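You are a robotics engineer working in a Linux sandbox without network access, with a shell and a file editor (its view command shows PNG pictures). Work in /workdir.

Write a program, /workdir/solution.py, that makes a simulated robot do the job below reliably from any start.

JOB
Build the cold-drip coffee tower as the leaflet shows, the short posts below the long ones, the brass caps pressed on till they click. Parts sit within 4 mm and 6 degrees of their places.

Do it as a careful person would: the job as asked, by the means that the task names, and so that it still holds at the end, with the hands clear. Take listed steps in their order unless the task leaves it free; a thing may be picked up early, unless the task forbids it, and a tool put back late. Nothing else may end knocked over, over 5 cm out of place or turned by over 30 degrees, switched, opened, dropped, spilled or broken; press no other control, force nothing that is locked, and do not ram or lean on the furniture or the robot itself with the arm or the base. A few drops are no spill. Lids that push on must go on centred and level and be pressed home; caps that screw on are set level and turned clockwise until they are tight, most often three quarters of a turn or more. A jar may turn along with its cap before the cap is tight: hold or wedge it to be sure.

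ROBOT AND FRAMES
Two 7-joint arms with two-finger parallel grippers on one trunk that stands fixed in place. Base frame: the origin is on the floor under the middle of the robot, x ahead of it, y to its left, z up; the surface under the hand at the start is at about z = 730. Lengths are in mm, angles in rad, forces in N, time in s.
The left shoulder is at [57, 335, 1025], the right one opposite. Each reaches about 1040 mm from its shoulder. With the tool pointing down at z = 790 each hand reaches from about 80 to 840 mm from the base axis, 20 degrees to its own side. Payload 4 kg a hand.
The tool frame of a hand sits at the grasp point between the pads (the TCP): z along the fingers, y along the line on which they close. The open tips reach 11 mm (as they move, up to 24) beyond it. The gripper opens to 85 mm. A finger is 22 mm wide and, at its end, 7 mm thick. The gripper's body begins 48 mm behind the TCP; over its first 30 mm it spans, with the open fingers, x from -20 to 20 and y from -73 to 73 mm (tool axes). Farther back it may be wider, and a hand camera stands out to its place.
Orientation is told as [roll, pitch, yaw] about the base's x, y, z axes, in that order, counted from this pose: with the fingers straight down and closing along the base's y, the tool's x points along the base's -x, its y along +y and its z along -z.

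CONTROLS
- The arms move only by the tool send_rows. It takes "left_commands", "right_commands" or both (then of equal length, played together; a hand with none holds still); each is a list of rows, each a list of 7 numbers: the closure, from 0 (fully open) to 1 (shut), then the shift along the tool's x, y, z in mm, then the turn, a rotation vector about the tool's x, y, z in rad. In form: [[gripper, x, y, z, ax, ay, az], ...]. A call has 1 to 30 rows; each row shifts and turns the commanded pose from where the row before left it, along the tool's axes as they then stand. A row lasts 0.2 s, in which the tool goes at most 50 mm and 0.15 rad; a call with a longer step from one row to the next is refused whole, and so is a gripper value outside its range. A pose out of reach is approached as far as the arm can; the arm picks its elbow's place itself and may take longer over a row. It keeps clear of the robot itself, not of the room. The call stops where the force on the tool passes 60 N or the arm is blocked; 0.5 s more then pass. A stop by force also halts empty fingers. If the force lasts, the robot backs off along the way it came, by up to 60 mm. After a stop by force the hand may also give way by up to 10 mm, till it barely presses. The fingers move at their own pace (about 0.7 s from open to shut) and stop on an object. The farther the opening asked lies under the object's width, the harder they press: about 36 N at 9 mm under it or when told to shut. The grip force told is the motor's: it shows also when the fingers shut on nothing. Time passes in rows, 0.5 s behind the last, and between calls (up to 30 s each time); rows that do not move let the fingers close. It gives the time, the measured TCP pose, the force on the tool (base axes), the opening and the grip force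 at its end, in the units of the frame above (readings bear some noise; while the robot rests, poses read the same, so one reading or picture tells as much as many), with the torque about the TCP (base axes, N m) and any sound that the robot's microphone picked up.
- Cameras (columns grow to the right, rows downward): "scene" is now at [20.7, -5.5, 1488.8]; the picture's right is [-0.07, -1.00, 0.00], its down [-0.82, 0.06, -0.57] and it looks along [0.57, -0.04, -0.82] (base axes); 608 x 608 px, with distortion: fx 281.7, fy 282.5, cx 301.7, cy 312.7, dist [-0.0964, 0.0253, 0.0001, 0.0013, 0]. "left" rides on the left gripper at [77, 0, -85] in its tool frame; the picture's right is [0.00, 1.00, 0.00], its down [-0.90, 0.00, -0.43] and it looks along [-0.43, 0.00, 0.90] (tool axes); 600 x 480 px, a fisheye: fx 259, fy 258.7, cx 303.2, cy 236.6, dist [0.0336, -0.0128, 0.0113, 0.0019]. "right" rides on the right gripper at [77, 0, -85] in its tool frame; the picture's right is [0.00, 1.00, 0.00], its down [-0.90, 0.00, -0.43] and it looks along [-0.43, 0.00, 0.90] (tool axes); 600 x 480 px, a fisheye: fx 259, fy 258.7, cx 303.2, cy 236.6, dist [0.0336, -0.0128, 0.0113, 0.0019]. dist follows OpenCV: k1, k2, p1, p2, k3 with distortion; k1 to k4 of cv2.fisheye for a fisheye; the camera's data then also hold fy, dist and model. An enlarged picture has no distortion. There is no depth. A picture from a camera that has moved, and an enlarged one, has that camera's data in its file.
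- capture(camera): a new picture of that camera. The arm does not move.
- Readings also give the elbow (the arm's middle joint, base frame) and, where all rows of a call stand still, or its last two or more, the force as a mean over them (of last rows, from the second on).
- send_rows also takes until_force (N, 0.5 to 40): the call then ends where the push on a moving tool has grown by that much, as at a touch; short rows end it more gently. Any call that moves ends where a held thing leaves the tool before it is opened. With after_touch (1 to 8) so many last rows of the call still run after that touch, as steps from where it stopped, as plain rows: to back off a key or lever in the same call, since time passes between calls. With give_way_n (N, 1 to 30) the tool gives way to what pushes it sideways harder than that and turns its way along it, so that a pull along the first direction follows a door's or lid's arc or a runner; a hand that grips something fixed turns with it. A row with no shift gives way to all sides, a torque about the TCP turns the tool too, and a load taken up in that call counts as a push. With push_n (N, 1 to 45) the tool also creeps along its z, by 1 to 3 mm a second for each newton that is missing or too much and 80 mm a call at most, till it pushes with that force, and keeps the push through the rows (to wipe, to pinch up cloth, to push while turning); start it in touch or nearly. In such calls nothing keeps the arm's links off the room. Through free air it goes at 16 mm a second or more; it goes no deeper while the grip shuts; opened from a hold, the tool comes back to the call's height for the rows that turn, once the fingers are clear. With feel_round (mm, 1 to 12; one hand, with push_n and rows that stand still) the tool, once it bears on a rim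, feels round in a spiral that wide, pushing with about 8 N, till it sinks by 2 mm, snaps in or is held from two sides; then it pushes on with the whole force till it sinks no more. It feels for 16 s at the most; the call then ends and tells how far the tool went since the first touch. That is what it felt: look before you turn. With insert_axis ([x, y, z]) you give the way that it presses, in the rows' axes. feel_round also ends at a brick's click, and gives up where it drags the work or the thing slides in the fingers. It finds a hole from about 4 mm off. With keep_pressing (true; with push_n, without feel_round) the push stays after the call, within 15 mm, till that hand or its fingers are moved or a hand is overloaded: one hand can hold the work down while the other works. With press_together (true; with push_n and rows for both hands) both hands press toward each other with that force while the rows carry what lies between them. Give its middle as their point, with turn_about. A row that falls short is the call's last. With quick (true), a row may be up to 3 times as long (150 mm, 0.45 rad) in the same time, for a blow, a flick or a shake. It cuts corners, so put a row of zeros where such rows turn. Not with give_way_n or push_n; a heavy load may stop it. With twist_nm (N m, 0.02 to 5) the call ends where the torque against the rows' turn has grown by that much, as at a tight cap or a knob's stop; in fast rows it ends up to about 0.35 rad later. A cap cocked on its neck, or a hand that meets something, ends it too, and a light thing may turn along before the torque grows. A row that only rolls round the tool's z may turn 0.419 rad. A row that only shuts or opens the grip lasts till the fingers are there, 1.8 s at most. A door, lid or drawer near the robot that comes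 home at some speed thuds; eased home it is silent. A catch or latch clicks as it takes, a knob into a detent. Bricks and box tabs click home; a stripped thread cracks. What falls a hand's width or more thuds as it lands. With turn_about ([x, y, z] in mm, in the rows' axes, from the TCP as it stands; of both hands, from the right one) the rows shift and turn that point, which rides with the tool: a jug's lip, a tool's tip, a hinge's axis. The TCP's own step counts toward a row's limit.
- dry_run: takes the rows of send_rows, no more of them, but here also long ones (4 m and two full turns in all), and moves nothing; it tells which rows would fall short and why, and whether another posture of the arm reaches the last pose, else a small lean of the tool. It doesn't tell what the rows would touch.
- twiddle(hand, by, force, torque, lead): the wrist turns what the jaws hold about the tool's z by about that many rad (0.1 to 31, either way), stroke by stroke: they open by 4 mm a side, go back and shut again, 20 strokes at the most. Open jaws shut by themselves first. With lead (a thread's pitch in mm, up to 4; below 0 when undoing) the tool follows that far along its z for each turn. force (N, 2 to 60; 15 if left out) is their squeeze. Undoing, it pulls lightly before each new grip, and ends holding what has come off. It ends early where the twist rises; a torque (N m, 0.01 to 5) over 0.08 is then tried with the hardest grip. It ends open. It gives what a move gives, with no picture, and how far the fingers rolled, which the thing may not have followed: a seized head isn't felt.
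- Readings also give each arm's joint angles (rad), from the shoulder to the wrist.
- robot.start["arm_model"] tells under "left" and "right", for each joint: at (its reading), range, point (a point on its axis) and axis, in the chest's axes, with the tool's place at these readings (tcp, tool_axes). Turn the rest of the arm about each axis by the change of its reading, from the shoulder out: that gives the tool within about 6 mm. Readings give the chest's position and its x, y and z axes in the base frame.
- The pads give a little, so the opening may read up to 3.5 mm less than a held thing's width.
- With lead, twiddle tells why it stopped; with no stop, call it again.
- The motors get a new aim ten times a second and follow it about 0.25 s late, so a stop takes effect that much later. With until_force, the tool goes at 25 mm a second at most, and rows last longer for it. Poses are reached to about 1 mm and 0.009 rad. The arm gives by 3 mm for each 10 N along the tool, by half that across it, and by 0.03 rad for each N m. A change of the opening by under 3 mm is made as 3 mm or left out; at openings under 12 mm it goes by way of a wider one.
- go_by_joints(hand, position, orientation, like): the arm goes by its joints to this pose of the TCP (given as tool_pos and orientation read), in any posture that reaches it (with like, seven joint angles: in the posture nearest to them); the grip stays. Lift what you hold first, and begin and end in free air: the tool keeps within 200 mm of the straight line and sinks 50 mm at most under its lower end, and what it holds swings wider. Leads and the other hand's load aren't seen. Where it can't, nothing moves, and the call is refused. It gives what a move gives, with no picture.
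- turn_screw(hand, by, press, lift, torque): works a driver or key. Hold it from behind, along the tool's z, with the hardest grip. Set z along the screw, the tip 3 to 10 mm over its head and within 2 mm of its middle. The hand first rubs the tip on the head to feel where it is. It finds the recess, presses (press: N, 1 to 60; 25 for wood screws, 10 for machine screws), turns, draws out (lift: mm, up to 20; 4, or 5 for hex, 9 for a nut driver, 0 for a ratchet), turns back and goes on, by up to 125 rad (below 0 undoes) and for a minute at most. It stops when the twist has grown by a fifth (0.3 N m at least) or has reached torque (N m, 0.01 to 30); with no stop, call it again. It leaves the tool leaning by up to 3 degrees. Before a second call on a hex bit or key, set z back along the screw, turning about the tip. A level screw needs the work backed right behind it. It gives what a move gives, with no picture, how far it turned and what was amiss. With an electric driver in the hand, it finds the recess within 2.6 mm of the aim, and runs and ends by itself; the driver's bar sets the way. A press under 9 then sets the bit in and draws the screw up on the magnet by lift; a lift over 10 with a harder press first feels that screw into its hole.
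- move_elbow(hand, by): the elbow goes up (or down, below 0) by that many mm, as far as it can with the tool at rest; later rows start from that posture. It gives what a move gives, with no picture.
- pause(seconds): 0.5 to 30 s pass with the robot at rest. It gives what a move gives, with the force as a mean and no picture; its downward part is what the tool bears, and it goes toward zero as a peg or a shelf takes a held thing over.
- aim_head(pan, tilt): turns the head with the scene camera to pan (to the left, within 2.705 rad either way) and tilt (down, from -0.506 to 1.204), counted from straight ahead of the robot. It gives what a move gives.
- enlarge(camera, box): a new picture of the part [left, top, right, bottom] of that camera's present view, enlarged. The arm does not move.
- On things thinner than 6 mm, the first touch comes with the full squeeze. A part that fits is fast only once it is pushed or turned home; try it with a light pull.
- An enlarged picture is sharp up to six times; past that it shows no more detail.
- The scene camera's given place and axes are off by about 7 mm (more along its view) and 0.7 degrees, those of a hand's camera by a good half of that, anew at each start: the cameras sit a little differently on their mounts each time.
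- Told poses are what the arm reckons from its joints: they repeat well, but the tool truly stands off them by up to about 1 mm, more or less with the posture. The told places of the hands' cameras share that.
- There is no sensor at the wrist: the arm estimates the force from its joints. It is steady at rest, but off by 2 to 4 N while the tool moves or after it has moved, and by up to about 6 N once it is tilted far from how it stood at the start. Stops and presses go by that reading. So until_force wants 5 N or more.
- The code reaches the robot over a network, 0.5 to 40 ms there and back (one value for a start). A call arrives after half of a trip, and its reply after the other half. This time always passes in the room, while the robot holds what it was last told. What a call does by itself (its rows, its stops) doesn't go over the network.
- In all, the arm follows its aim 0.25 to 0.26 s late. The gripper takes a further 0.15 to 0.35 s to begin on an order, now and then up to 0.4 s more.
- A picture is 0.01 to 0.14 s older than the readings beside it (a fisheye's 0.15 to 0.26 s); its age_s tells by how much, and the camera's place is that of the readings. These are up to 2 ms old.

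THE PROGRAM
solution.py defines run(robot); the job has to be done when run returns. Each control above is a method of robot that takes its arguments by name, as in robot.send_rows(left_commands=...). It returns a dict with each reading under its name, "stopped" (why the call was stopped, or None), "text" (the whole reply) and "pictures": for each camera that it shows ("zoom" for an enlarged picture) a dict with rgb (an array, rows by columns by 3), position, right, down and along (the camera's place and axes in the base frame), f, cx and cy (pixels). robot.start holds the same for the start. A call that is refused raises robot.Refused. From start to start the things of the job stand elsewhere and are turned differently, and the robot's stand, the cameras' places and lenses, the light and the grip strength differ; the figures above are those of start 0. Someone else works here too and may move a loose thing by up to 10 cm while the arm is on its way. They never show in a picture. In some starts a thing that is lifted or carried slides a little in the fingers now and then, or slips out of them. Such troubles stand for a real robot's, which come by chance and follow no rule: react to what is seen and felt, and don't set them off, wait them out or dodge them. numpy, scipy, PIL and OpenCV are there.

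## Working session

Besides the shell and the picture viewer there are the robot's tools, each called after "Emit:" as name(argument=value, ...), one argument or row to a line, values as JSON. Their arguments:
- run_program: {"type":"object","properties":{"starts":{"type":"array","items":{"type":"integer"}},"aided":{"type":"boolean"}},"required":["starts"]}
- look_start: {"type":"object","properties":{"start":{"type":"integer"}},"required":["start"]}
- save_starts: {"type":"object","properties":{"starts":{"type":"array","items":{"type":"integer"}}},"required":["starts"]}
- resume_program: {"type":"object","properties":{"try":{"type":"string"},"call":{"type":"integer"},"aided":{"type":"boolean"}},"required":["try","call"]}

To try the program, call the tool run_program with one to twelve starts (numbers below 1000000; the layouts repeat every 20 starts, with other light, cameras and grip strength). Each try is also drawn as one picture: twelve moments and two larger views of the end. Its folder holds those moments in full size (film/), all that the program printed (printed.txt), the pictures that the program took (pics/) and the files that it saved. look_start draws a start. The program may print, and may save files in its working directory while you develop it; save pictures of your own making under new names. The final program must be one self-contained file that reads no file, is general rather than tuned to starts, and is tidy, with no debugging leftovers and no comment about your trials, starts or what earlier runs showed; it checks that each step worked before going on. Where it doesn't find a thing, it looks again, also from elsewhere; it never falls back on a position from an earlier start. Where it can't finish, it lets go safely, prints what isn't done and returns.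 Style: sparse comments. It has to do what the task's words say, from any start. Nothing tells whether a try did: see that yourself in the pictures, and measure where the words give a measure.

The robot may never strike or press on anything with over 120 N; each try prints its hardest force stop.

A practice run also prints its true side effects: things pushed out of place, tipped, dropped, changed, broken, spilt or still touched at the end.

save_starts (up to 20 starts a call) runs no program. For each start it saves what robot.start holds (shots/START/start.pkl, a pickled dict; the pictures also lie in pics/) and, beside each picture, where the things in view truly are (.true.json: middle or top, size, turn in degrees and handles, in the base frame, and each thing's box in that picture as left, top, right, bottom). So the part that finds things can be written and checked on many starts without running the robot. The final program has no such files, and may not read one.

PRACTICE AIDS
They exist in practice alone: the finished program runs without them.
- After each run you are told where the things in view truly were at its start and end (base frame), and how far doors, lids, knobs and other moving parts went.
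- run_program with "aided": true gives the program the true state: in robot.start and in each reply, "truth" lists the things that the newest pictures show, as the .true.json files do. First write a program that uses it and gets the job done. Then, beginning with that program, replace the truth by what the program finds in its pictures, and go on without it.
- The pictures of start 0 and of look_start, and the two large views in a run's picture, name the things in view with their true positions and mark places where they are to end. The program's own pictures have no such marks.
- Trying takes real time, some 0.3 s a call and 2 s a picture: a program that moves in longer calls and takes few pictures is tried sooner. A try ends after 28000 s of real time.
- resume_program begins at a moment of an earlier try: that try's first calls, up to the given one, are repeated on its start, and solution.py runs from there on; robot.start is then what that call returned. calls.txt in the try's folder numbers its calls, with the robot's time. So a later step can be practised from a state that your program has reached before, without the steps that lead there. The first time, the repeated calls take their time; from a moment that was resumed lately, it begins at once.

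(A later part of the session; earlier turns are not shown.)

```bash
cd /workdir; ls; cat build.sh; wc -l src/*.py
```

```text
__pycache__
build.sh
cal0.py
cal1.py
dev
ed.py
geo.py
kin.py
log.txt
mont.py
my
old
pics
prof.py
prof2.py
runs
shots
show.py
show2.py
side.py
solution.py
src
start0
t1.py
t10.py
t11.py
t12.py
t12b.py
t13.py
t14.py
t15.py
t2.py
t3.py
t4.py
t5.py
t6.py
t7.py
t8.py
t9.py
viz.py
#!/bin/bash
cd /workdir; cat src/[0-9]*.py > solution.py
for d in "$@"; do cat dev/$d.py >> solution.py; done
python3 -m py_compile solution.py
   98 src/1_geometry.py
  179 src/2_arm.py
   85 src/3_seeing.py
  330 src/4_shapes.py
  310 src/5_finding.py
  194 src/6_robot.py
  186 src/7_planning.py
  123 src/8_surveying.py
  309 src/9_building.py
 1814 total
```

```bash
cd /workdir; cat src/1_*.py src/2_*.py src/3_*.py
```

```text
"""Builds the cold-drip coffee tower. Lengths are in mm, angles in rad, forces in N."""
import heapq
import re
import time
from contextlib import suppress
from dataclasses import dataclass, field, replace
from functools import partial

import cv2
import numpy as np
from scipy.optimize import least_squares
from scipy.spatial.transform import Rotation

UP = np.array([0.0, 0.0, 1.0])
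FINGERS_DOWN = np.diag([-1.0, 1.0, -1.0])
TABLE_Z = 730.0


class Trouble(Exception):
    """A step did not work."""


class Cornered(Trouble):
    """No hand can get at a part."""


# ---------------------------------------------------------------- geometry

def unit(v):
    return v / np.maximum(np.linalg.norm(v, axis=-1, keepdims=True), 1e-9)


def turn(axis, angle):
    """Rotation matrices about coordinate axis 0, 1 or 2."""
    angle = np.asarray(angle, float)
    i, j = (axis + 1) % 3, (axis + 2) % 3
    m = np.zeros(angle.shape + (3, 3))
    m[..., axis, axis] = 1
    m[..., i, i] = m[..., j, j] = np.cos(angle)
    m[..., j, i] = np.sin(angle)
    m[..., i, j] = -np.sin(angle)
    return m


def pose(place=(0, 0, 0), axes=np.eye(3)):
    place, axes = np.asarray(place, float), np.asarray(axes, float)
    m = np.zeros(np.broadcast_shapes(place.shape[:-1], axes.shape[:-2]) + (4, 4))
    m[..., :3, :3], m[..., :3, 3], m[..., 3, 3] = axes, place, 1
    return m


def spun(angle):
    return pose(axes=turn(2, angle))


def shifted(frame, by):
    return pose(by) @ frame


def raised(frame, height):
    return shifted(frame, np.multiply.outer(height, UP))


def nudge(step):
    """The pose for three shifts and a rotation vector."""
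    return pose(step[:3], Rotation.from_rotvec(step[3:6]).as_matrix())


def inverse(frame):
    return np.linalg.inv(frame)


def carry(frame, points):
    return points @ np.swapaxes(frame[..., :3, :3], -1, -2) + frame[..., None, :3, 3]


def rotation_between(a, b):
    return Rotation.from_matrix(a[:3, :3].T @ b[:3, :3]).as_rotvec()


def yaw_of(frame):
    return np.arctan2(frame[1, 0], frame[0, 0])


def is_lying(frame):
    return abs(frame[2, 2]) < 0.95


def apart(a, b):
    """Level distance of two poses."""
    return np.linalg.norm(a[:2, 3] - b[:2, 3])


def leaning(heading, lean, spin=np.pi):
    """Tool axes with the fingers leaning toward heading; a spin of pi has the camera on top."""
    return turn(2, heading) @ turn(1, -np.asarray(lean)) @ FINGERS_DOWN @ turn(2, spin)


# ---------------------------------------------------------------- the arms' shape

JOINT_LIMITS = np.array([[-3.05, -2.19, -3.05, 0.04, -3.05, -2.04, -3.05],
                         [3.05, 2.19, 3.05, 2.53, 3.05, 2.04, 3.05]])
JOINT_OFFSETS = np.array([[60, 330, 896.4], [0, 5.4, 128.4], [0, 6.4, 210.4], [0, -6.4, 210.4],
                          [0, -6.4, 208.4], [0, -0.3, 105.9], [0, 0, 167.5]])
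UPPER_ARM, FOREARM, HAND = 420.8, 314.3, 309.55
TOOL_IN_FLANGE = np.diag([-1.0, -1.0, 1.0])
FULL_GAP = 85.2


def forward(side, q):
    """The tool's pose and the joints' places; side is 1 for the left arm, -1 for the right."""
    axes, place, joints = np.eye(3), np.zeros(q.shape[:-1] + (3,)), []
    for i, offset in enumerate(JOINT_OFFSETS * [1, side, 1]):
        place = place + axes @ offset
        joints.append(place)
        axes = axes @ (turn(1, q[..., i]) if i % 2 else turn(2, (side if i else -side) * q[..., i]))
    return pose(place + 142.05 * axes[..., 2], axes @ TOOL_IN_FLANGE), np.stack(joints, -2)


def backward(side, tool, swivel, wrist_sign):
    """Joint angles for tool poses, the elbow swivelled outward from upright; NaN out of reach."""
    shoulder = np.array([59, side * 335, 1024.8])
    swivel = np.asarray(swivel)[..., None]
    wrist = tool[..., :3, 3] - HAND * tool[..., :3, 2]
    with np.errstate(invalid='ignore'):
        for _ in range(3):
            span = np.linalg.norm(wrist - shoulder, axis=-1, keepdims=True)
            out = (wrist - shoulder) / span
            top = unit(UP - out[..., 2:] * out)
            along = (UPPER_ARM ** 2 - FOREARM ** 2 + span ** 2) / (2 * span)
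            off = np.cos(swivel) * top + np.sin(swivel) * side * np.cross(top, out)
            upper = along * out + np.sqrt(UPPER_ARM ** 2 - along ** 2) * off
            a, b = np.arctan2(upper[..., 1], upper[..., 0]), np.arccos(upper[..., 2] / UPPER_ARM)
            axes = turn(2, a) @ turn(1, b)
            fore = np.einsum('...ji,...j->...i', axes, wrist - shoulder - upper)
            c, d = np.arctan2(fore[..., 1], fore[..., 0]), np.arccos(fore[..., 2] / FOREARM)
            m = np.swapaxes(axes @ turn(2, c) @ turn(1, d), -1, -2) @ tool[..., :3, :3] @ TOOL_IN_FLANGE
            s = wrist_sign
            q = np.stack([-side * a, b, side * c, d, side * np.arctan2(s * m[..., 1, 2], s * m[..., 0, 2]),
                          s * np.arccos(m[..., 2, 2]), side * np.arctan2(s * m[..., 2, 1], -s * m[..., 2, 0])], -1)
            wrist = wrist + tool[..., :3, 3] - forward(side, q)[0][..., :3, 3]
    return q


def awkwardness(q):
    """A cost that grows toward joint limits and singular postures; infinite at them."""
    room = np.concatenate([np.minimum(q - JOINT_LIMITS[0], JOINT_LIMITS[1] - q),
                           q[..., 3:4] - 0.3, np.abs(q[..., 5:6]) - 0.1, q[..., 1:2] + 0.05], -1)
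    cost = (np.maximum(0, 1 - room / 0.4) ** 2).sum(-1) * 6
    return np.where((room > 0.08).all(-1), cost, np.inf)


def tip_reach(gap):
    """How far the finger tips stand beyond the TCP."""
    return np.sqrt(57.15 ** 2 - (gap / 2 - 5.2) ** 2) - 32.6


def finger_balls(gap):
    """Balls (x, y, z, radius) in the tool frame that fill the fingers; the pads come first."""
    half, tip = gap / 2, tip_reach(gap)
    one = [(x, half + 3.3, tip - z, 3.4) for x in (-7.7, 0, 7.7) for z in (3.4, 11, 19, 27, 35)]
    one += [(x, half + 10, tip - z, 4) for x in (-3.5, 3.5) for z in (11, 22, 33)]
    one += [(x, half + y, tip - z, 8) for x in (-11, 11) for y, z in ((8, 45), (23, 48))]
    knee = np.array([half + 23, tip - 48]), np.array([56 + gap * 0.11, -64 - gap * 0.27])
    root = np.array([half + 8, tip - 45]), np.array([13, -80])
    for a, b in (knee, root):
        one += [(x, *(a + t * (b - a)), 9) for x in (-10, 10) for t in (0.33, 0.66, 1)]
    one = np.array(one)
    return np.stack([one, one * [1, -1, 1, 1]], 1).reshape(-1, 4)


PAD_BALLS = 30
BODY_BALLS = np.array(
    [(0, y, -67, 21) for y in (-12, 12)] + [(0, y, -88, 22) for y in (-24, 0, 24)]
    + [(x, y, -112, 18) for x in (-14, 14) for y in (-16, 16)]
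    + [(-40, y, z, 19) for y in (-10, 10) for z in (-97, -112)]
    + [(85, 0, -99, 22), (58, 0, -112, 9)] + [(60, y, -154, 20) for y in (-30, 0, 30)]
    + [(0, 0, z, 42) for z in (-135, -165, -195, -225)] + [(0, 0, -260, 52), (0, 0, -310, 64)], float)


def hand_balls(gap, load=None):
    return np.vstack([finger_balls(gap), BODY_BALLS] + ([] if load is None else [load]))


def moved_balls(frame, balls):
    return np.c_[carry(frame, balls[:, :3]), balls[:, 3]]


def link_balls(joints):
    shoulder, elbow, wrist = (joints[..., i:i + 1, :] for i in (1, 3, 5))
    t = np.linspace(0.2, 1, 5)[:, None]
    places = np.concatenate([shoulder + t * (elbow - shoulder), elbow + t[:-1] * (wrist - elbow)], -2)
    return places, np.array([54, 54, 54, 58, 64, 54, 50, 50, 54.0])


class Obstacles:
    """Boxes, cylinders (each a pose and sizes) and balls that a moving arm keeps clear of."""

    def __init__(self, boxes=(), cylinders=(), balls=np.zeros((0, 4))):
        self.boxes, self.cylinders, self.balls = list(boxes), list(cylinders), balls

    def distance(self, points, reach=145):
        shape, points = points.shape[:-1], points.reshape(-1, 3).astype(np.float32)
        best = np.full(len(points), reach, np.float32)
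        for frame, half in self.boxes:
            over = np.abs(carry(inverse(frame).astype(np.float32), points)) - np.float32(half)
            best = np.minimum(best, np.linalg.norm(np.maximum(over, 0), axis=1) + np.minimum(over.max(1), 0))
        for frame, radius, low, high in self.cylinders:
            middle = frame[:3, 3] + frame[:3, 2] * (low + high) / 2
            offset = points - middle.astype(np.float32)
            square = np.einsum('ij,ij->i', offset, offset)
            near = np.flatnonzero(square < (np.hypot(radius, (high - low) / 2) + reach) ** 2)
            z = offset[near] @ frame[:3, 2]
            side, end = np.sqrt(np.maximum(square[near] - z * z, 0)) - radius, np.abs(z) - (high - low) / 2
            gap = np.hypot(np.maximum(side, 0), np.maximum(end, 0)) + np.minimum(np.maximum(side, end), 0)
            best[near] = np.minimum(best[near], gap)
        for ball in self.balls.astype(np.float32):
            offset = points - ball[:3]
            best = np.minimum(best, np.sqrt(np.einsum('ij,ij->i', offset, offset)) - ball[3])
        return best.reshape(shape)

    def hand_clearance(self, tools, balls):
        return (self.distance(carry(tools, balls[:, :3])) - balls[:, 3]).min(-1)

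    def link_clearance(self, joints):
        places, radii = link_balls(joints)
        return (self.distance(places) - radii).min(-1)

    def clearance(self, side, q, balls):
        tools, joints = forward(side, q)
        return np.minimum(self.hand_clearance(tools, balls), self.link_clearance(joints))


def find_route(side, start, goal, balls, obstacles, rest):
    """Postures from start to goal whose straight joint moves keep clear of the obstacles."""
    ends = obstacles.clearance(side, np.array([start, goal]), balls)
    end_places = forward(side, np.array([start, goal]))[0][:, :3, 3]

    def is_free(a, b, margin):
        q = np.linspace(a, b, int(np.abs(b - a) @ [70, 70, 50, 50, 30, 30, 10]) + 3)
        away = np.linalg.norm(forward(side, q)[0][:, None, :3, 3] - end_places, axis=-1)
        needed = np.minimum(margin, (ends - 1.5 + 0.15 * away).min(-1))
        return all((obstacles.clearance(side, q[k::4], balls) >= needed[k::4]).all() for k in range(min(4, len(q))))

    rng = np.random.default_rng(0)
    for margin, count in ((25, 0), (25, 40), (20, 120), (10, 200)):
        blend = start + rng.random((count, 1)) * (goal - start)
        lifted = blend + rng.random((count, 1)) * (rest - blend) * [0.3, 1, 0.3, 0.5, 0, 0.3, 0]
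        extra = np.clip(lifted + rng.normal(0, 0.15, (count, 7)), *(JOINT_LIMITS * 0.97))
        extra[:, 3] = np.maximum(extra[:, 3], 0.4)
        if count:
            extra = extra[obstacles.clearance(side, extra, balls) > margin + 5]
        nodes = np.vstack([start, goal, extra])
        cost = np.abs(nodes[:, None] - nodes).max(-1) + 0.1 * np.abs(nodes[:, None] - nodes).sum(-1) + 0.3
        heap, done = [(0.0, 0.0, [0])], set()
        while heap:
            _, spent, path = heapq.heappop(heap)
            last = path[-1]
            if last in done or (len(path) > 1 and not is_free(nodes[path[-2]], nodes[last], margin)):
                continue
            if last == 1:
                return list(nodes[path])
            done.add(last)
            for k in set(range(len(nodes))) - done:
                heapq.heappush(heap, (spent + cost[last, k] + cost[k, 1], spent + cost[last, k], path + [k]))
    raise Trouble('no clear way for the arm')


def short_legs(side, a, b):
    """Splits a joint move till the tool stays near the straight line of each leg."""
    places = forward(side, np.linspace(a, b, 15))[0][:, :3, 3]
    sag = min(places[0, 2], places[-1, 2]) - places[:, 2].min()
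    if sag < 25 and np.linalg.norm(places - np.linspace(places[0], places[-1], 15), axis=1).max() < 100:
        return [b]
    return short_legs(side, a, (a + b) / 2) + short_legs(side, (a + b) / 2, b)


# ---------------------------------------------------------------- pictures

class View:
    """A picture and its camera; fix is the calibrated step from the told pose to the true one."""

    def __init__(self, picture, fix, balls=np.zeros((0, 4))):
        self.picture, self.balls = picture, balls
        axes = Rotation.from_matrix(np.array([picture[k] for k in ('right', 'down', 'along')]).T).as_matrix()
        self.told = pose(picture['position'], axes)
        self.frame = self.told @ nudge(fix)
        self.image = cv2.GaussianBlur(np.sqrt(picture['rgb'].astype(np.float32) + 8) * 20, (0, 0), 0.7)
        column = cv2.blur(self.image, (1, 7))
        slope = np.linalg.norm(column[:, 2:] - column[:, :-2], axis=2)
        self.grain = np.median(slope[picture['rgb'][:, 1:-1].max(2) >= np.median(picture['rgb'])]) + 0.1

    @property
    def eye(self):
        return self.frame[:3, 3]

    def project(self, points):
        p = self.picture
        x, y, z = np.moveaxis((points - self.eye) @ self.frame[:3, :3], -1, 0)
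        if p.get('model') == 'fisheye':
            off = np.hypot(x, y) + 1e-9
            angle = np.minimum(np.arctan2(off, z), 1.5)
            scale = angle * np.polyval([*p['dist'][::-1], 1], angle ** 2) / off
            x, y = x * scale, y * scale
        else:
            x, y = x / np.maximum(z, 1e-3), y / np.maximum(z, 1e-3)
            if 'dist' in p:
                k1, k2, p1, p2, k3 = p['dist']
                r = x * x + y * y
                s = np.polyval([k3, k2, k1, 1], r)
                x, y = x * s + 2 * p1 * x * y + p2 * (r + 2 * x * x), y * s + p1 * (r + 2 * y * y) + 2 * p2 * x * y
        return np.stack([p['f'] * x + p['cx'], p.get('fy', p['f']) * y + p['cy']], -1)

    def shows(self, pixels, border=3):
        height, width = self.image.shape[:2]
        inside = ((pixels > border) & (pixels < [width - 1 - border, height - 1 - border])).all(-1)
        if self.picture.get('model') == 'fisheye':
            inside &= np.linalg.norm(pixels - [self.picture['cx'], self.picture['cy']], axis=-1) < 295 - border
        return inside

    def scale(self, point):
        """Pixels to the millimetre at a point."""
        return self.picture['f'] / max((point - self.eye) @ self.frame[:3, 2], 0.6 * np.linalg.norm(point - self.eye))


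def in_sight(eye, points, balls):
    """Which points the balls do not hide."""
    rays = points - eye
    length = np.linalg.norm(rays, axis=1, keepdims=True)
    centres, radii = balls[:, :3] - eye, balls[:, 3] + 2.2
    along = np.clip(rays / length @ centres.T, 0, length)
    miss = (centres ** 2).sum(1) - 2 * along * (rays / length @ centres.T) + along ** 2
    return ~((miss < radii ** 2) & (np.linalg.norm(centres, axis=1) > radii + 5)).any(1)


def sample(image, pixels):
    """Bilinear samples for a two-dimensional array of pixel places."""
    pixels = np.clip(pixels, -50, 5000).astype(np.float32)
    return cv2.remap(image, pixels[..., 0], pixels[..., 1], cv2.INTER_LINEAR, borderMode=cv2.BORDER_REPLICATE)


def stitch(pictures):
    """Joins enlargements from one camera pose into one picture."""
    f = np.mean([p['f'] for p in pictures])
    spans = np.array([(np.array([[0, 0], p['rgb'].shape[1::-1]]) - [p['cx'], p['cy']]) * f / p['f'] for p in pictures])
    low = spans[:, 0].min(0)
    size = tuple((spans[:, 1].max(0) - low).astype(int))
    total, weight = np.zeros((*size[::-1], 3), np.float32), np.zeros(size[::-1], np.float32)
    for p, span in zip(pictures, spans):
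        warp = np.c_[np.eye(2) * f / p['f'], span[0] - low]
        cover = cv2.warpAffine(np.ones(p['rgb'].shape[:2], np.float32), warp, size) > 0.999
        total[cover] += cv2.warpAffine(p['rgb'].astype(np.float32), warp, size)[cover]
        weight += cover
    return dict(pictures[0], rgb=total / np.maximum(weight, 1)[..., None], f=f, cx=-low[0], cy=-low[1])


def log_colours(rgb):
    """Red and blue against green, and brightness, as logarithms."""
    r, g, b = np.moveaxis(np.log(np.asarray(rgb, np.float32) + 6), -1, 0)
    return np.stack([r - g, b - g, g], -1)
```

```bash
cd /workdir; cat src/4_*.py
```

```text
# ---------------------------------------------------------------- the parts' shapes

class Body:
    """A turned solid. Its profile runs up the outside; a third number marks a visible crease."""
    GRAIN = 0.25

    def __init__(self, profile, centre=(0, 0, 0)):
        self.corners = np.array([p[:2] for p in profile], float)
        self.creases = [len(p) > 2 for p in profile]
        self.centre = np.array(centre, float)
        self.low = self.corners[:, 1].min() - 1
        cells = np.round((self.corners - [0, self.low]) / self.GRAIN).astype(np.int32)
        filled = cv2.fillPoly(np.zeros(cells.max(0)[::-1] + 4, np.uint8), [cells], 1)
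        self.filled = cv2.erode(filled, np.ones((3, 3), np.uint8)).astype(bool)

    def contains(self, points):
        p = points - self.centre
        rows, columns = self.filled.shape
        return self.filled[np.clip((p[..., 2] - self.low) / self.GRAIN + 0.5, 0, rows - 1).astype(int),
                           np.clip(np.hypot(p[..., 0], p[..., 1]) / self.GRAIN + 0.5, 0, columns - 1).astype(int)]

    def edges(self, eye, step):
        """Points and tangents of the silhouette and creases as seen from eye."""
        eye = eye - self.centre
        reach, bearing = max(np.hypot(*eye[:2]), 1e-6), np.arctan2(eye[1], eye[0])
        normals = np.diff(self.corners, axis=0)[:, ::-1] * [1, -1]
        found = []
        for i in range(1, len(self.corners) - 1):
            r, z = self.corners[i]
            points, tangents, angles = circle(r, z, step)
            facing = np.outer(reach * np.cos(angles - bearing) - r, normals[i - 1:i + 1, 0]) \
                + (eye[2] - z) * normals[i - 1:i + 1, 1]
            convex = np.linalg.det(normals[i - 1:i + 1]) > 0
            keep = (convex & (facing.prod(1) < 0)) | self.creases[i]
            found.append((points[keep], tangents[keep]))
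            (r1, z1), (out, up) = self.corners[i + 1], normals[i]
            if out > 0 and abs(r - up * (eye[2] - z) / out) < reach:
                half = np.arccos((r - up * (eye[2] - z) / out) / reach)
                count = round(np.hypot(r1 - r, z1 - z) / step)
                t = (np.arange(count)[:, None] + 0.5) / max(count, 1)
                for angle in (bearing - half, bearing + half):
                    a, b = (np.array([u * np.cos(angle), u * np.sin(angle), v]) for u, v in ((r, z), (r1, z1)))
                    found.append((a + t * (b - a), np.tile(unit(b - a), (count, 1))))
        return np.vstack([f[0] for f in found]) + self.centre, np.vstack([f[1] for f in found])


def circle(radius, z, step):
    angles = np.linspace(0, 2 * np.pi, int(np.clip(2 * np.pi * radius / step, 14, 140)), endpoint=False)
    c, s = np.cos(angles), np.sin(angles)
    return np.c_[radius * c, radius * s, z + 0 * c], np.c_[-s, c, 0 * c], angles


@dataclass(eq=False)
class Shape:
    name: str
    material: str
    bodies: list
    hull: list                                      # cylinders (radius, low, high) that enclose it
    holes: list = field(default_factory=list)       # (place, radius) of further round edges

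    @property
    def height(self):
        return self.hull[-1][2]

    @property
    def radius(self):
        return max(h[0] for h in self.hull)

    @property
    def flat(self):
        """Whether it is a plate with three post places."""
        return self.radius > 50

    @property
    def telling(self):
        """The search score above which a find is believed."""
        return {'glass': 0.18, 'brass': 0.45, 'white': 0.37, 'pale': 0.35}.get(self.material, 0.28 if self.flat else 0.42)

    @property
    def convincing(self):
        """The fit in a close view above which the part is taken to be there."""
        return {'glass': 0.25, 'pale': 0.4}.get(self.material, 0.5)

    def edges(self, eye, step):
        found = [body.edges(eye, step) for body in self.bodies]
        for place, radius in self.holes:
            points, tangents, _ = circle(radius, 0, step / 2)
            found.append((points + place, tangents))
        return np.vstack([f[0] for f in found]), np.vstack([f[1] for f in found])

    def balls(self):
        """Balls that cover the part, for planning while it is held."""
        found = []
        for radius, low, high in self.hull:
            size = max(min(radius, (high - low) / 2, 14), 3)
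            ring = circle(radius - size, 0, 1.3 * size)[0] if radius > size + 1 else np.zeros((1, 3))
            for z in np.linspace(low + size, high - size, int((high - low) / (1.5 * size)) + 1):
                found += [(x, y, z, size + 1) for x, y, _ in ring]
        return np.array(found)


BASE_TOP, PEG_LENGTH, PIN_LENGTH, SHELF_THICKNESS = 20.0, 18.0, 28.0, 12.0
POST_PLACES = 64 * turn(2, np.arange(3) * 2 * np.pi / 3)[:, :, 0]
THIRD = 2 * np.pi / 3


def pin_profile(low, top):
    return [(5, low), (5, top - 1.6, 1), (3.4, top, 1), (0, top)]


def post_profile(length):
    return [(0, 0), (9, 0), (10, 1), (10, length - 0.4), (9.8, length, 1)] + pin_profile(length, length + PIN_LENGTH)


def post_shape(name, length):
    return Shape(name, 'pale', [Body(post_profile(length))], [(10, 0, length), (5, length, length + PIN_LENGTH)])


BASE = Shape('tower base', 'dark', [
    Body([(0, 0), (86.5, 0), (88, 1.5), (88, 17.6), (87.3, 19.3), (85.6, 20), (0, 20)]),
    Body([(34.7, 20), (38, 20), (38, 24, 1), (34.7, 24, 1), (34.7, 20)]),
    *[Body([(0, 20)] + pin_profile(20, 38), p) for p in POST_PLACES]], [(88, 0, 24)])
SHELF = Shape('round shelf', 'dark', [
    Body([(19.5, 6), (19.5, 0, 1), (83.5, 0), (85, 1.5), (85, 10), (84.4, 11.4), (83, 12), (19.5, 12, 1), (19.5, 6)])],
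    [(85, 0, 12)], [(p + 12 * UP, 5.6) for p in POST_PLACES])
SHORT_POST, LONG_POST = post_shape('short post', 100), post_shape('long post', 140)
CARAFE = Shape('glass carafe', 'glass', [
    Body([(0, 0), (32.5, 0), (34.4, 1.5), (34.4, 32.8), (20.5, 67), (20.5, 78), (24.3, 85.3, 1), (21.7, 85.3, 1),
          (18, 78), (18, 67), (31.5, 33), (31.5, 3), (0, 3)])], [(34, 0, 46), (29, 46, 60), (23.5, 60, 86)])
CYLINDER = Shape('glass cylinder', 'glass', [
    Body([(0, 0), (18.7, 0), (18.7, 12), (26.8, 12), (26.8, 89.3, 1), (24.3, 89.3, 1), (24.3, 15, 1), (0, 15)])],
    [(19, 0, 12), (27, 12, 90)])
FLASK = Shape('water flask', 'glass', [
    Body([(0, 0), (14.8, 0), (14.8, 11.7), (21, 11.7), (35.5, 35.6), (35.5, 69), (21.5, 96.5), (21.5, 110, 1),
          (19, 110, 1), (19, 96.5), (33, 69), (33, 35.6), (19, 15), (0, 15)])],
    [(15, 0, 12), (30, 12, 24), (36, 24, 82), (29, 82, 95), (21.5, 95, 110)])
FILTER = Shape('coffee filter', 'white', [
    Body([(0, 0), (23, 0), (23, 4), (22.5, 4.5), (2, 4.5), (2, 70), (6.9, 70), (6.9, 83.3), (5.2, 85), (0, 85)])],
    [(23, 0, 4), (2, 4, 70), (7, 70, 85)])
VALVE = Shape('drip valve', 'brass', [
    Body([(0, 0), (2, 0), (4.5, 8), (4.5, 20), (17.5, 20), (19, 21.5), (19, 32), (26, 32), (26, 47.4), (25.4, 48),
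          (15.6, 48, 1), (15.6, 35), (0, 35)])], [(15, 0, 20), (19, 20, 32), (26, 32, 48)])
STOPPER = Shape('flask stopper', 'dark', [
    Body([(0, 0), (17.5, 0), (18.5, 1), (18.5, 8), (25, 8), (25, 13.4), (24.4, 14), (7, 14, 1), (7, 28.5), (5, 30.5),
          (0, 30.5)])], [(18.5, 0, 8), (25, 8, 14), (7, 14, 30)])
CAP = Shape('brass cap', 'brass', [
    Body([(0, 18), (5.4, 18), (5.4, 0, 1), (9.4, 0, 1), (9.4, 20), (7.5, 24.5), (3.8, 26), (0, 26.5)])], [(9.5, 0, 26.5)])


@dataclass(eq=False)
class Part:
    shape: Shape
    frame: np.ndarray
    lost: bool = False      # it is not at its frame, or has none yet
    refuted: bool = False   # a close look has shown that
    taken: bool = False     # it has been in a hand
    held: bool = False
    built: bool = False

    @property
    def middle(self):
        return self.frame[:3, 3] + self.frame[:3, 2] * self.shape.height / 2

    def turned(self, angles):
        """Its poses when turned about the upright through its middle."""
        return pose(self.middle) @ spun(angles) @ pose(-self.middle) @ self.frame


# ---------------------------------------------------------------- fitting shapes to pictures

RAY_STEPS = np.r_[0.8, 1.5, 2.5, np.arange(4, 30, 2), np.arange(30, 200, 4)]


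def outline(shape, frame, view, others=(), spacing=7):
    """The visible edge points and tangents of a shape, in its own frame."""
    step = np.clip(spacing / view.scale(frame[:3, 3] + frame[:3, 2] * shape.height / 2), 0.7, 8)
    points, tangents = shape.edges(carry(inverse(frame), view.eye[None])[0], step)
    world = carry(frame, points)
    rays = unit(view.eye - world)
    foreshortened = np.cumsum(np.linalg.norm(np.cross(tangents @ frame[:3, :3].T, rays), axis=1))
    keep = np.diff(np.round(foreshortened), prepend=0) > 0
    keep &= view.shows(view.project(world), 6) & in_sight(view.eye, world, view.balls)
    points, tangents, world, rays = points[keep], tangents[keep], world[keep], rays[keep]
    hidden = np.zeros(len(points), bool)
    for part in [Part(shape, frame), *others]:
        if part.shape.material != 'glass':
            middle = part.frame[:3, 3] + part.frame[:3, 2] * part.shape.height / 2 - world
            size = np.hypot(part.shape.radius, part.shape.height / 2)
            near = np.linalg.norm(np.cross(middle, rays), axis=1) < size
            begin = np.maximum((middle * rays).sum(1) - size, 0)[near, None]
            along = np.minimum(begin + RAY_STEPS, np.linalg.norm(view.eye - world[near], axis=1)[:, None])
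            local = carry(inverse(part.frame), world[near, None] + along[..., None] * rays[near, None])
            for body in part.shape.bodies:
                hidden[near] |= body.contains(local).any(1)
    return points[~hidden], tangents[~hidden]


def in_picture(view, frame, points, tangents):
    """Pixel places and unit normals of edge points."""
    pixels = view.project(carry(frame, points))
    along = unit(view.project(carry(frame, points + 0.1 * tangents)) - pixels)
    return pixels, along[..., ::-1] * [1, -1]


def edge_field(view, sharp, spread):
    """Edge directions as doubled angles, weighted by how far they stand above the grain."""
    image = cv2.GaussianBlur(view.image, (0, 0), sharp)
    gx, gy = cv2.Sobel(image, cv2.CV_32F, 1, 0), cv2.Sobel(image, cv2.CV_32F, 0, 1)
    power = (gx * gx + gy * gy).sum(2)
    doubled = np.dstack([(gx * gx - gy * gy).sum(2), 2 * (gx * gy).sum(2)])
    doubled /= (power + 5 * np.median(power[view.picture['rgb'].max(2) > 45]) + 1e-3)[..., None]
    return cv2.GaussianBlur(doubled, (0, 0), spread)


def match(view, field_, frames, points, tangents):
    """How well the outline lies on the picture's edges, for each of many poses."""
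    scores = []
    for some in np.array_split(frames, len(frames) // 2000 + 1):
        pixels, n = in_picture(view, some, points, tangents)
        c, s = np.moveaxis(sample(field_, pixels), -1, 0)
        agree = c * (n[..., 0] ** 2 - n[..., 1] ** 2) + 2 * s * n[..., 0] * n[..., 1]
        scores.append((agree * view.shows(pixels)).mean(1))
    return np.concatenate(scores)


def nearest_edges(view, pixels, normals, reach):
    """For each point the offset along its normal of the likeliest edge, and how clear that is."""
    offsets = np.arange(-reach - 1.5, reach + 1.6, 0.5)
    line = pixels[:, None] + offsets[:, None] * normals[:, None]
    beside = normals[:, None, ::-1] * [1, -1]
    colours = sum(sample(view.image, line + k * beside) for k in (-3, -1.5, 0, 1.5, 3)) / 5
    slope = np.linalg.norm(colours[:, 4:] - colours[:, :-4], axis=2)
    offsets = offsets[2:-2]
    peak = (slope[:, 1:-1] >= slope[:, :-2]) & (slope[:, 1:-1] > slope[:, 2:])
    worth = peak * np.sqrt(slope[:, 1:-1]) * np.exp(-(offsets[1:-1] / reach) ** 2)
    k, rows = worth.argmax(1) + 1, np.arange(len(pixels))
    a, b, c = slope[rows, k - 1], slope[rows, k], slope[rows, k + 1]
    found = offsets[k] + 0.25 * np.clip((a - c) / np.minimum(a - 2 * b + c, -1e-6), -1, 1)
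    return found, peak.any(1) * b ** 2 / (b ** 2 + (2.5 * view.grain) ** 2)


def rate(shape, frame, view, others=()):
    """A pose and how well its outline fits a close view: near 0 where there is nothing, 1 at best."""
    points, tangents = outline(shape, frame, view, others)
    if len(points) < 8:
        return frame, 0.0
    sharp = np.clip(0.25 * view.scale(carry(frame, points).mean(0)), 0.7, 2.5)
    return frame, match(view, edge_field(view, sharp, 0.5), frame[None], points, tangents)[0]


def refine(shape, frame, view, sigmas, pivot=None, others=()):
    """Moves a pose onto the picture's edges, by shifts and turns of the given sizes in pivot's frame, and rates it."""
    pivot = frame if pivot is None else pivot
    local, sigmas = inverse(pivot) @ frame, np.asarray(sigmas, float)
    free, step = np.flatnonzero(sigmas), np.zeros(6)
    for reach in (2.5, 1.8, 1.2, 0.8, 0.6, 0.5):
        points, tangents = outline(shape, frame, view, others)
        if len(points) < 8:
            return frame, 0.0
        pixels, normals = in_picture(view, frame, points, tangents)
        scale = view.scale(carry(frame, points).mean(0))
        misses, clear = nearest_edges(view, pixels, normals, max(reach * scale, 1.5))
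        trials = np.array([pivot @ nudge(step + 0.01 * sigmas * np.eye(6)[k]) @ local for k in free])
        slopes = ((view.project(carry(trials, points)) - pixels) * normals).sum(-1).T / 0.01
        change, slack = np.zeros(len(free)), max(0.4 * reach * scale, 0.5)
        for _ in range(6):
            weights = clear / (1 + 0.15 * scale) ** 2 / (1 + ((misses - slopes @ change) / slack) ** 2)
            change = np.linalg.solve(slopes.T * weights @ slopes + np.eye(len(free)),
                                     slopes.T * weights @ misses - step[free] / sigmas[free])
        step[free] += change * sigmas[free]
        frame = pivot @ nudge(step) @ local
    return rate(shape, frame, view, others)


def search(shape, frames, shifts, view, step, others=(), count=3):
    """The distinct poses whose outlines fit best, among all the frames moved by all the shifts."""
    scale = view.scale(frames[0][:3, 3])
    edges, found = edge_field(view, np.clip(0.3 * scale, 0.7, 2), max(0.45 * step * scale, 0.5)), []
    for frame in frames:
        points, tangents = outline(shape, frame, view, others, spacing=12)
        if len(points) >= 8:
            trials = shifted(frame, shifts)
            scores = match(view, edges, trials, points, tangents) * len(points) / (len(points) + 8)
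            found += [(scores[k], trials[k]) for k in np.argsort(-scores)[:40]]
    marks, chosen = np.array([[0, 0, 0], [0, 0, shape.height], [shape.radius / 2, 0, 0]]), []
    for _, frame in sorted(found, key=lambda f: -f[0]):
        if len(chosen) < count and all(np.abs(carry(frame - other, marks)).max() > 1.6 * step for other in chosen):
            chosen.append(frame)
    return chosen or [frames[0]]


def best_fit(fits):
    return max(fits, key=lambda f: f[1])


def level_grid(reach, step):
    x, y = np.meshgrid(*[np.arange(-reach, reach + 1e-6, step)] * 2)
    return np.stack([x, y, 0 * x], -1)[np.hypot(x, y) <= reach + 1e-6]


def settle(part, view, reach, others, sigmas=(2, 2, 0, 0, 0, 0.05), turns=(0,)):
    """The pose of a resting part in a close view, within reach of its frame, and how well it fits."""
    shape, step = part.shape, 1.0 if reach < 6 else 1.5
    depths = np.arange(-sigmas[2], sigmas[2] + 1) * 4
    frames = shifted(part.turned(np.array(turns))[:, None], np.outer(depths, unit(part.middle - view.eye))).reshape(-1, 4, 4)
    sigmas = np.multiply(sigmas, [1, 1, 1, 1, 1, is_lying(part.frame) or shape.flat])
    return best_fit(refine(shape, frame, view, sigmas, pose(Part(shape, frame).middle), others)
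                    for frame in search(shape, frames, level_grid(reach, step), view, step, others))


def shows_bore(view, frame):
    """Whether a cap's dark bore is seen where this pose has its open end."""
    bore, rim = (np.median(sample(view.image, view.project(carry(frame, circle(r, 0, 1)[0]))[None])[..., 1]) for r in (3, 7.5))
    return rim > 1.4 * bore


def locate(part, view, reach, others, sigmas=(2, 2, 0, 0, 0, 0.05)):
    """Like settle, for a part that may be turned any way."""
    shape = part.shape
    frame, fit = settle(part, view, reach, others, sigmas, np.arange(0, 2 * np.pi, 0.16) if is_lying(part.frame) else (0,))
    if shape.flat:
        frame = search(shape, frame @ spun(np.arange(-THIRD / 2, THIRD / 2, 0.03)), level_grid(1.5, 1.5), view, 1.5, others)[0]
        return refine(shape, frame, view, sigmas, pose(frame[:3, 3]), others)
    if shape is CAP and is_lying(frame):
        other_way = settle(Part(CAP, frame), view, 6, others, sigmas, np.pi + np.array([-0.1, 0, 0.1]))
        facing, averted = sorted([(frame, fit), other_way], key=lambda f: f[0][:3, 2] @ (view.eye - frame[:3, 3]))
        return facing if shows_bore(view, facing[0]) else averted
    return frame, fit
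```

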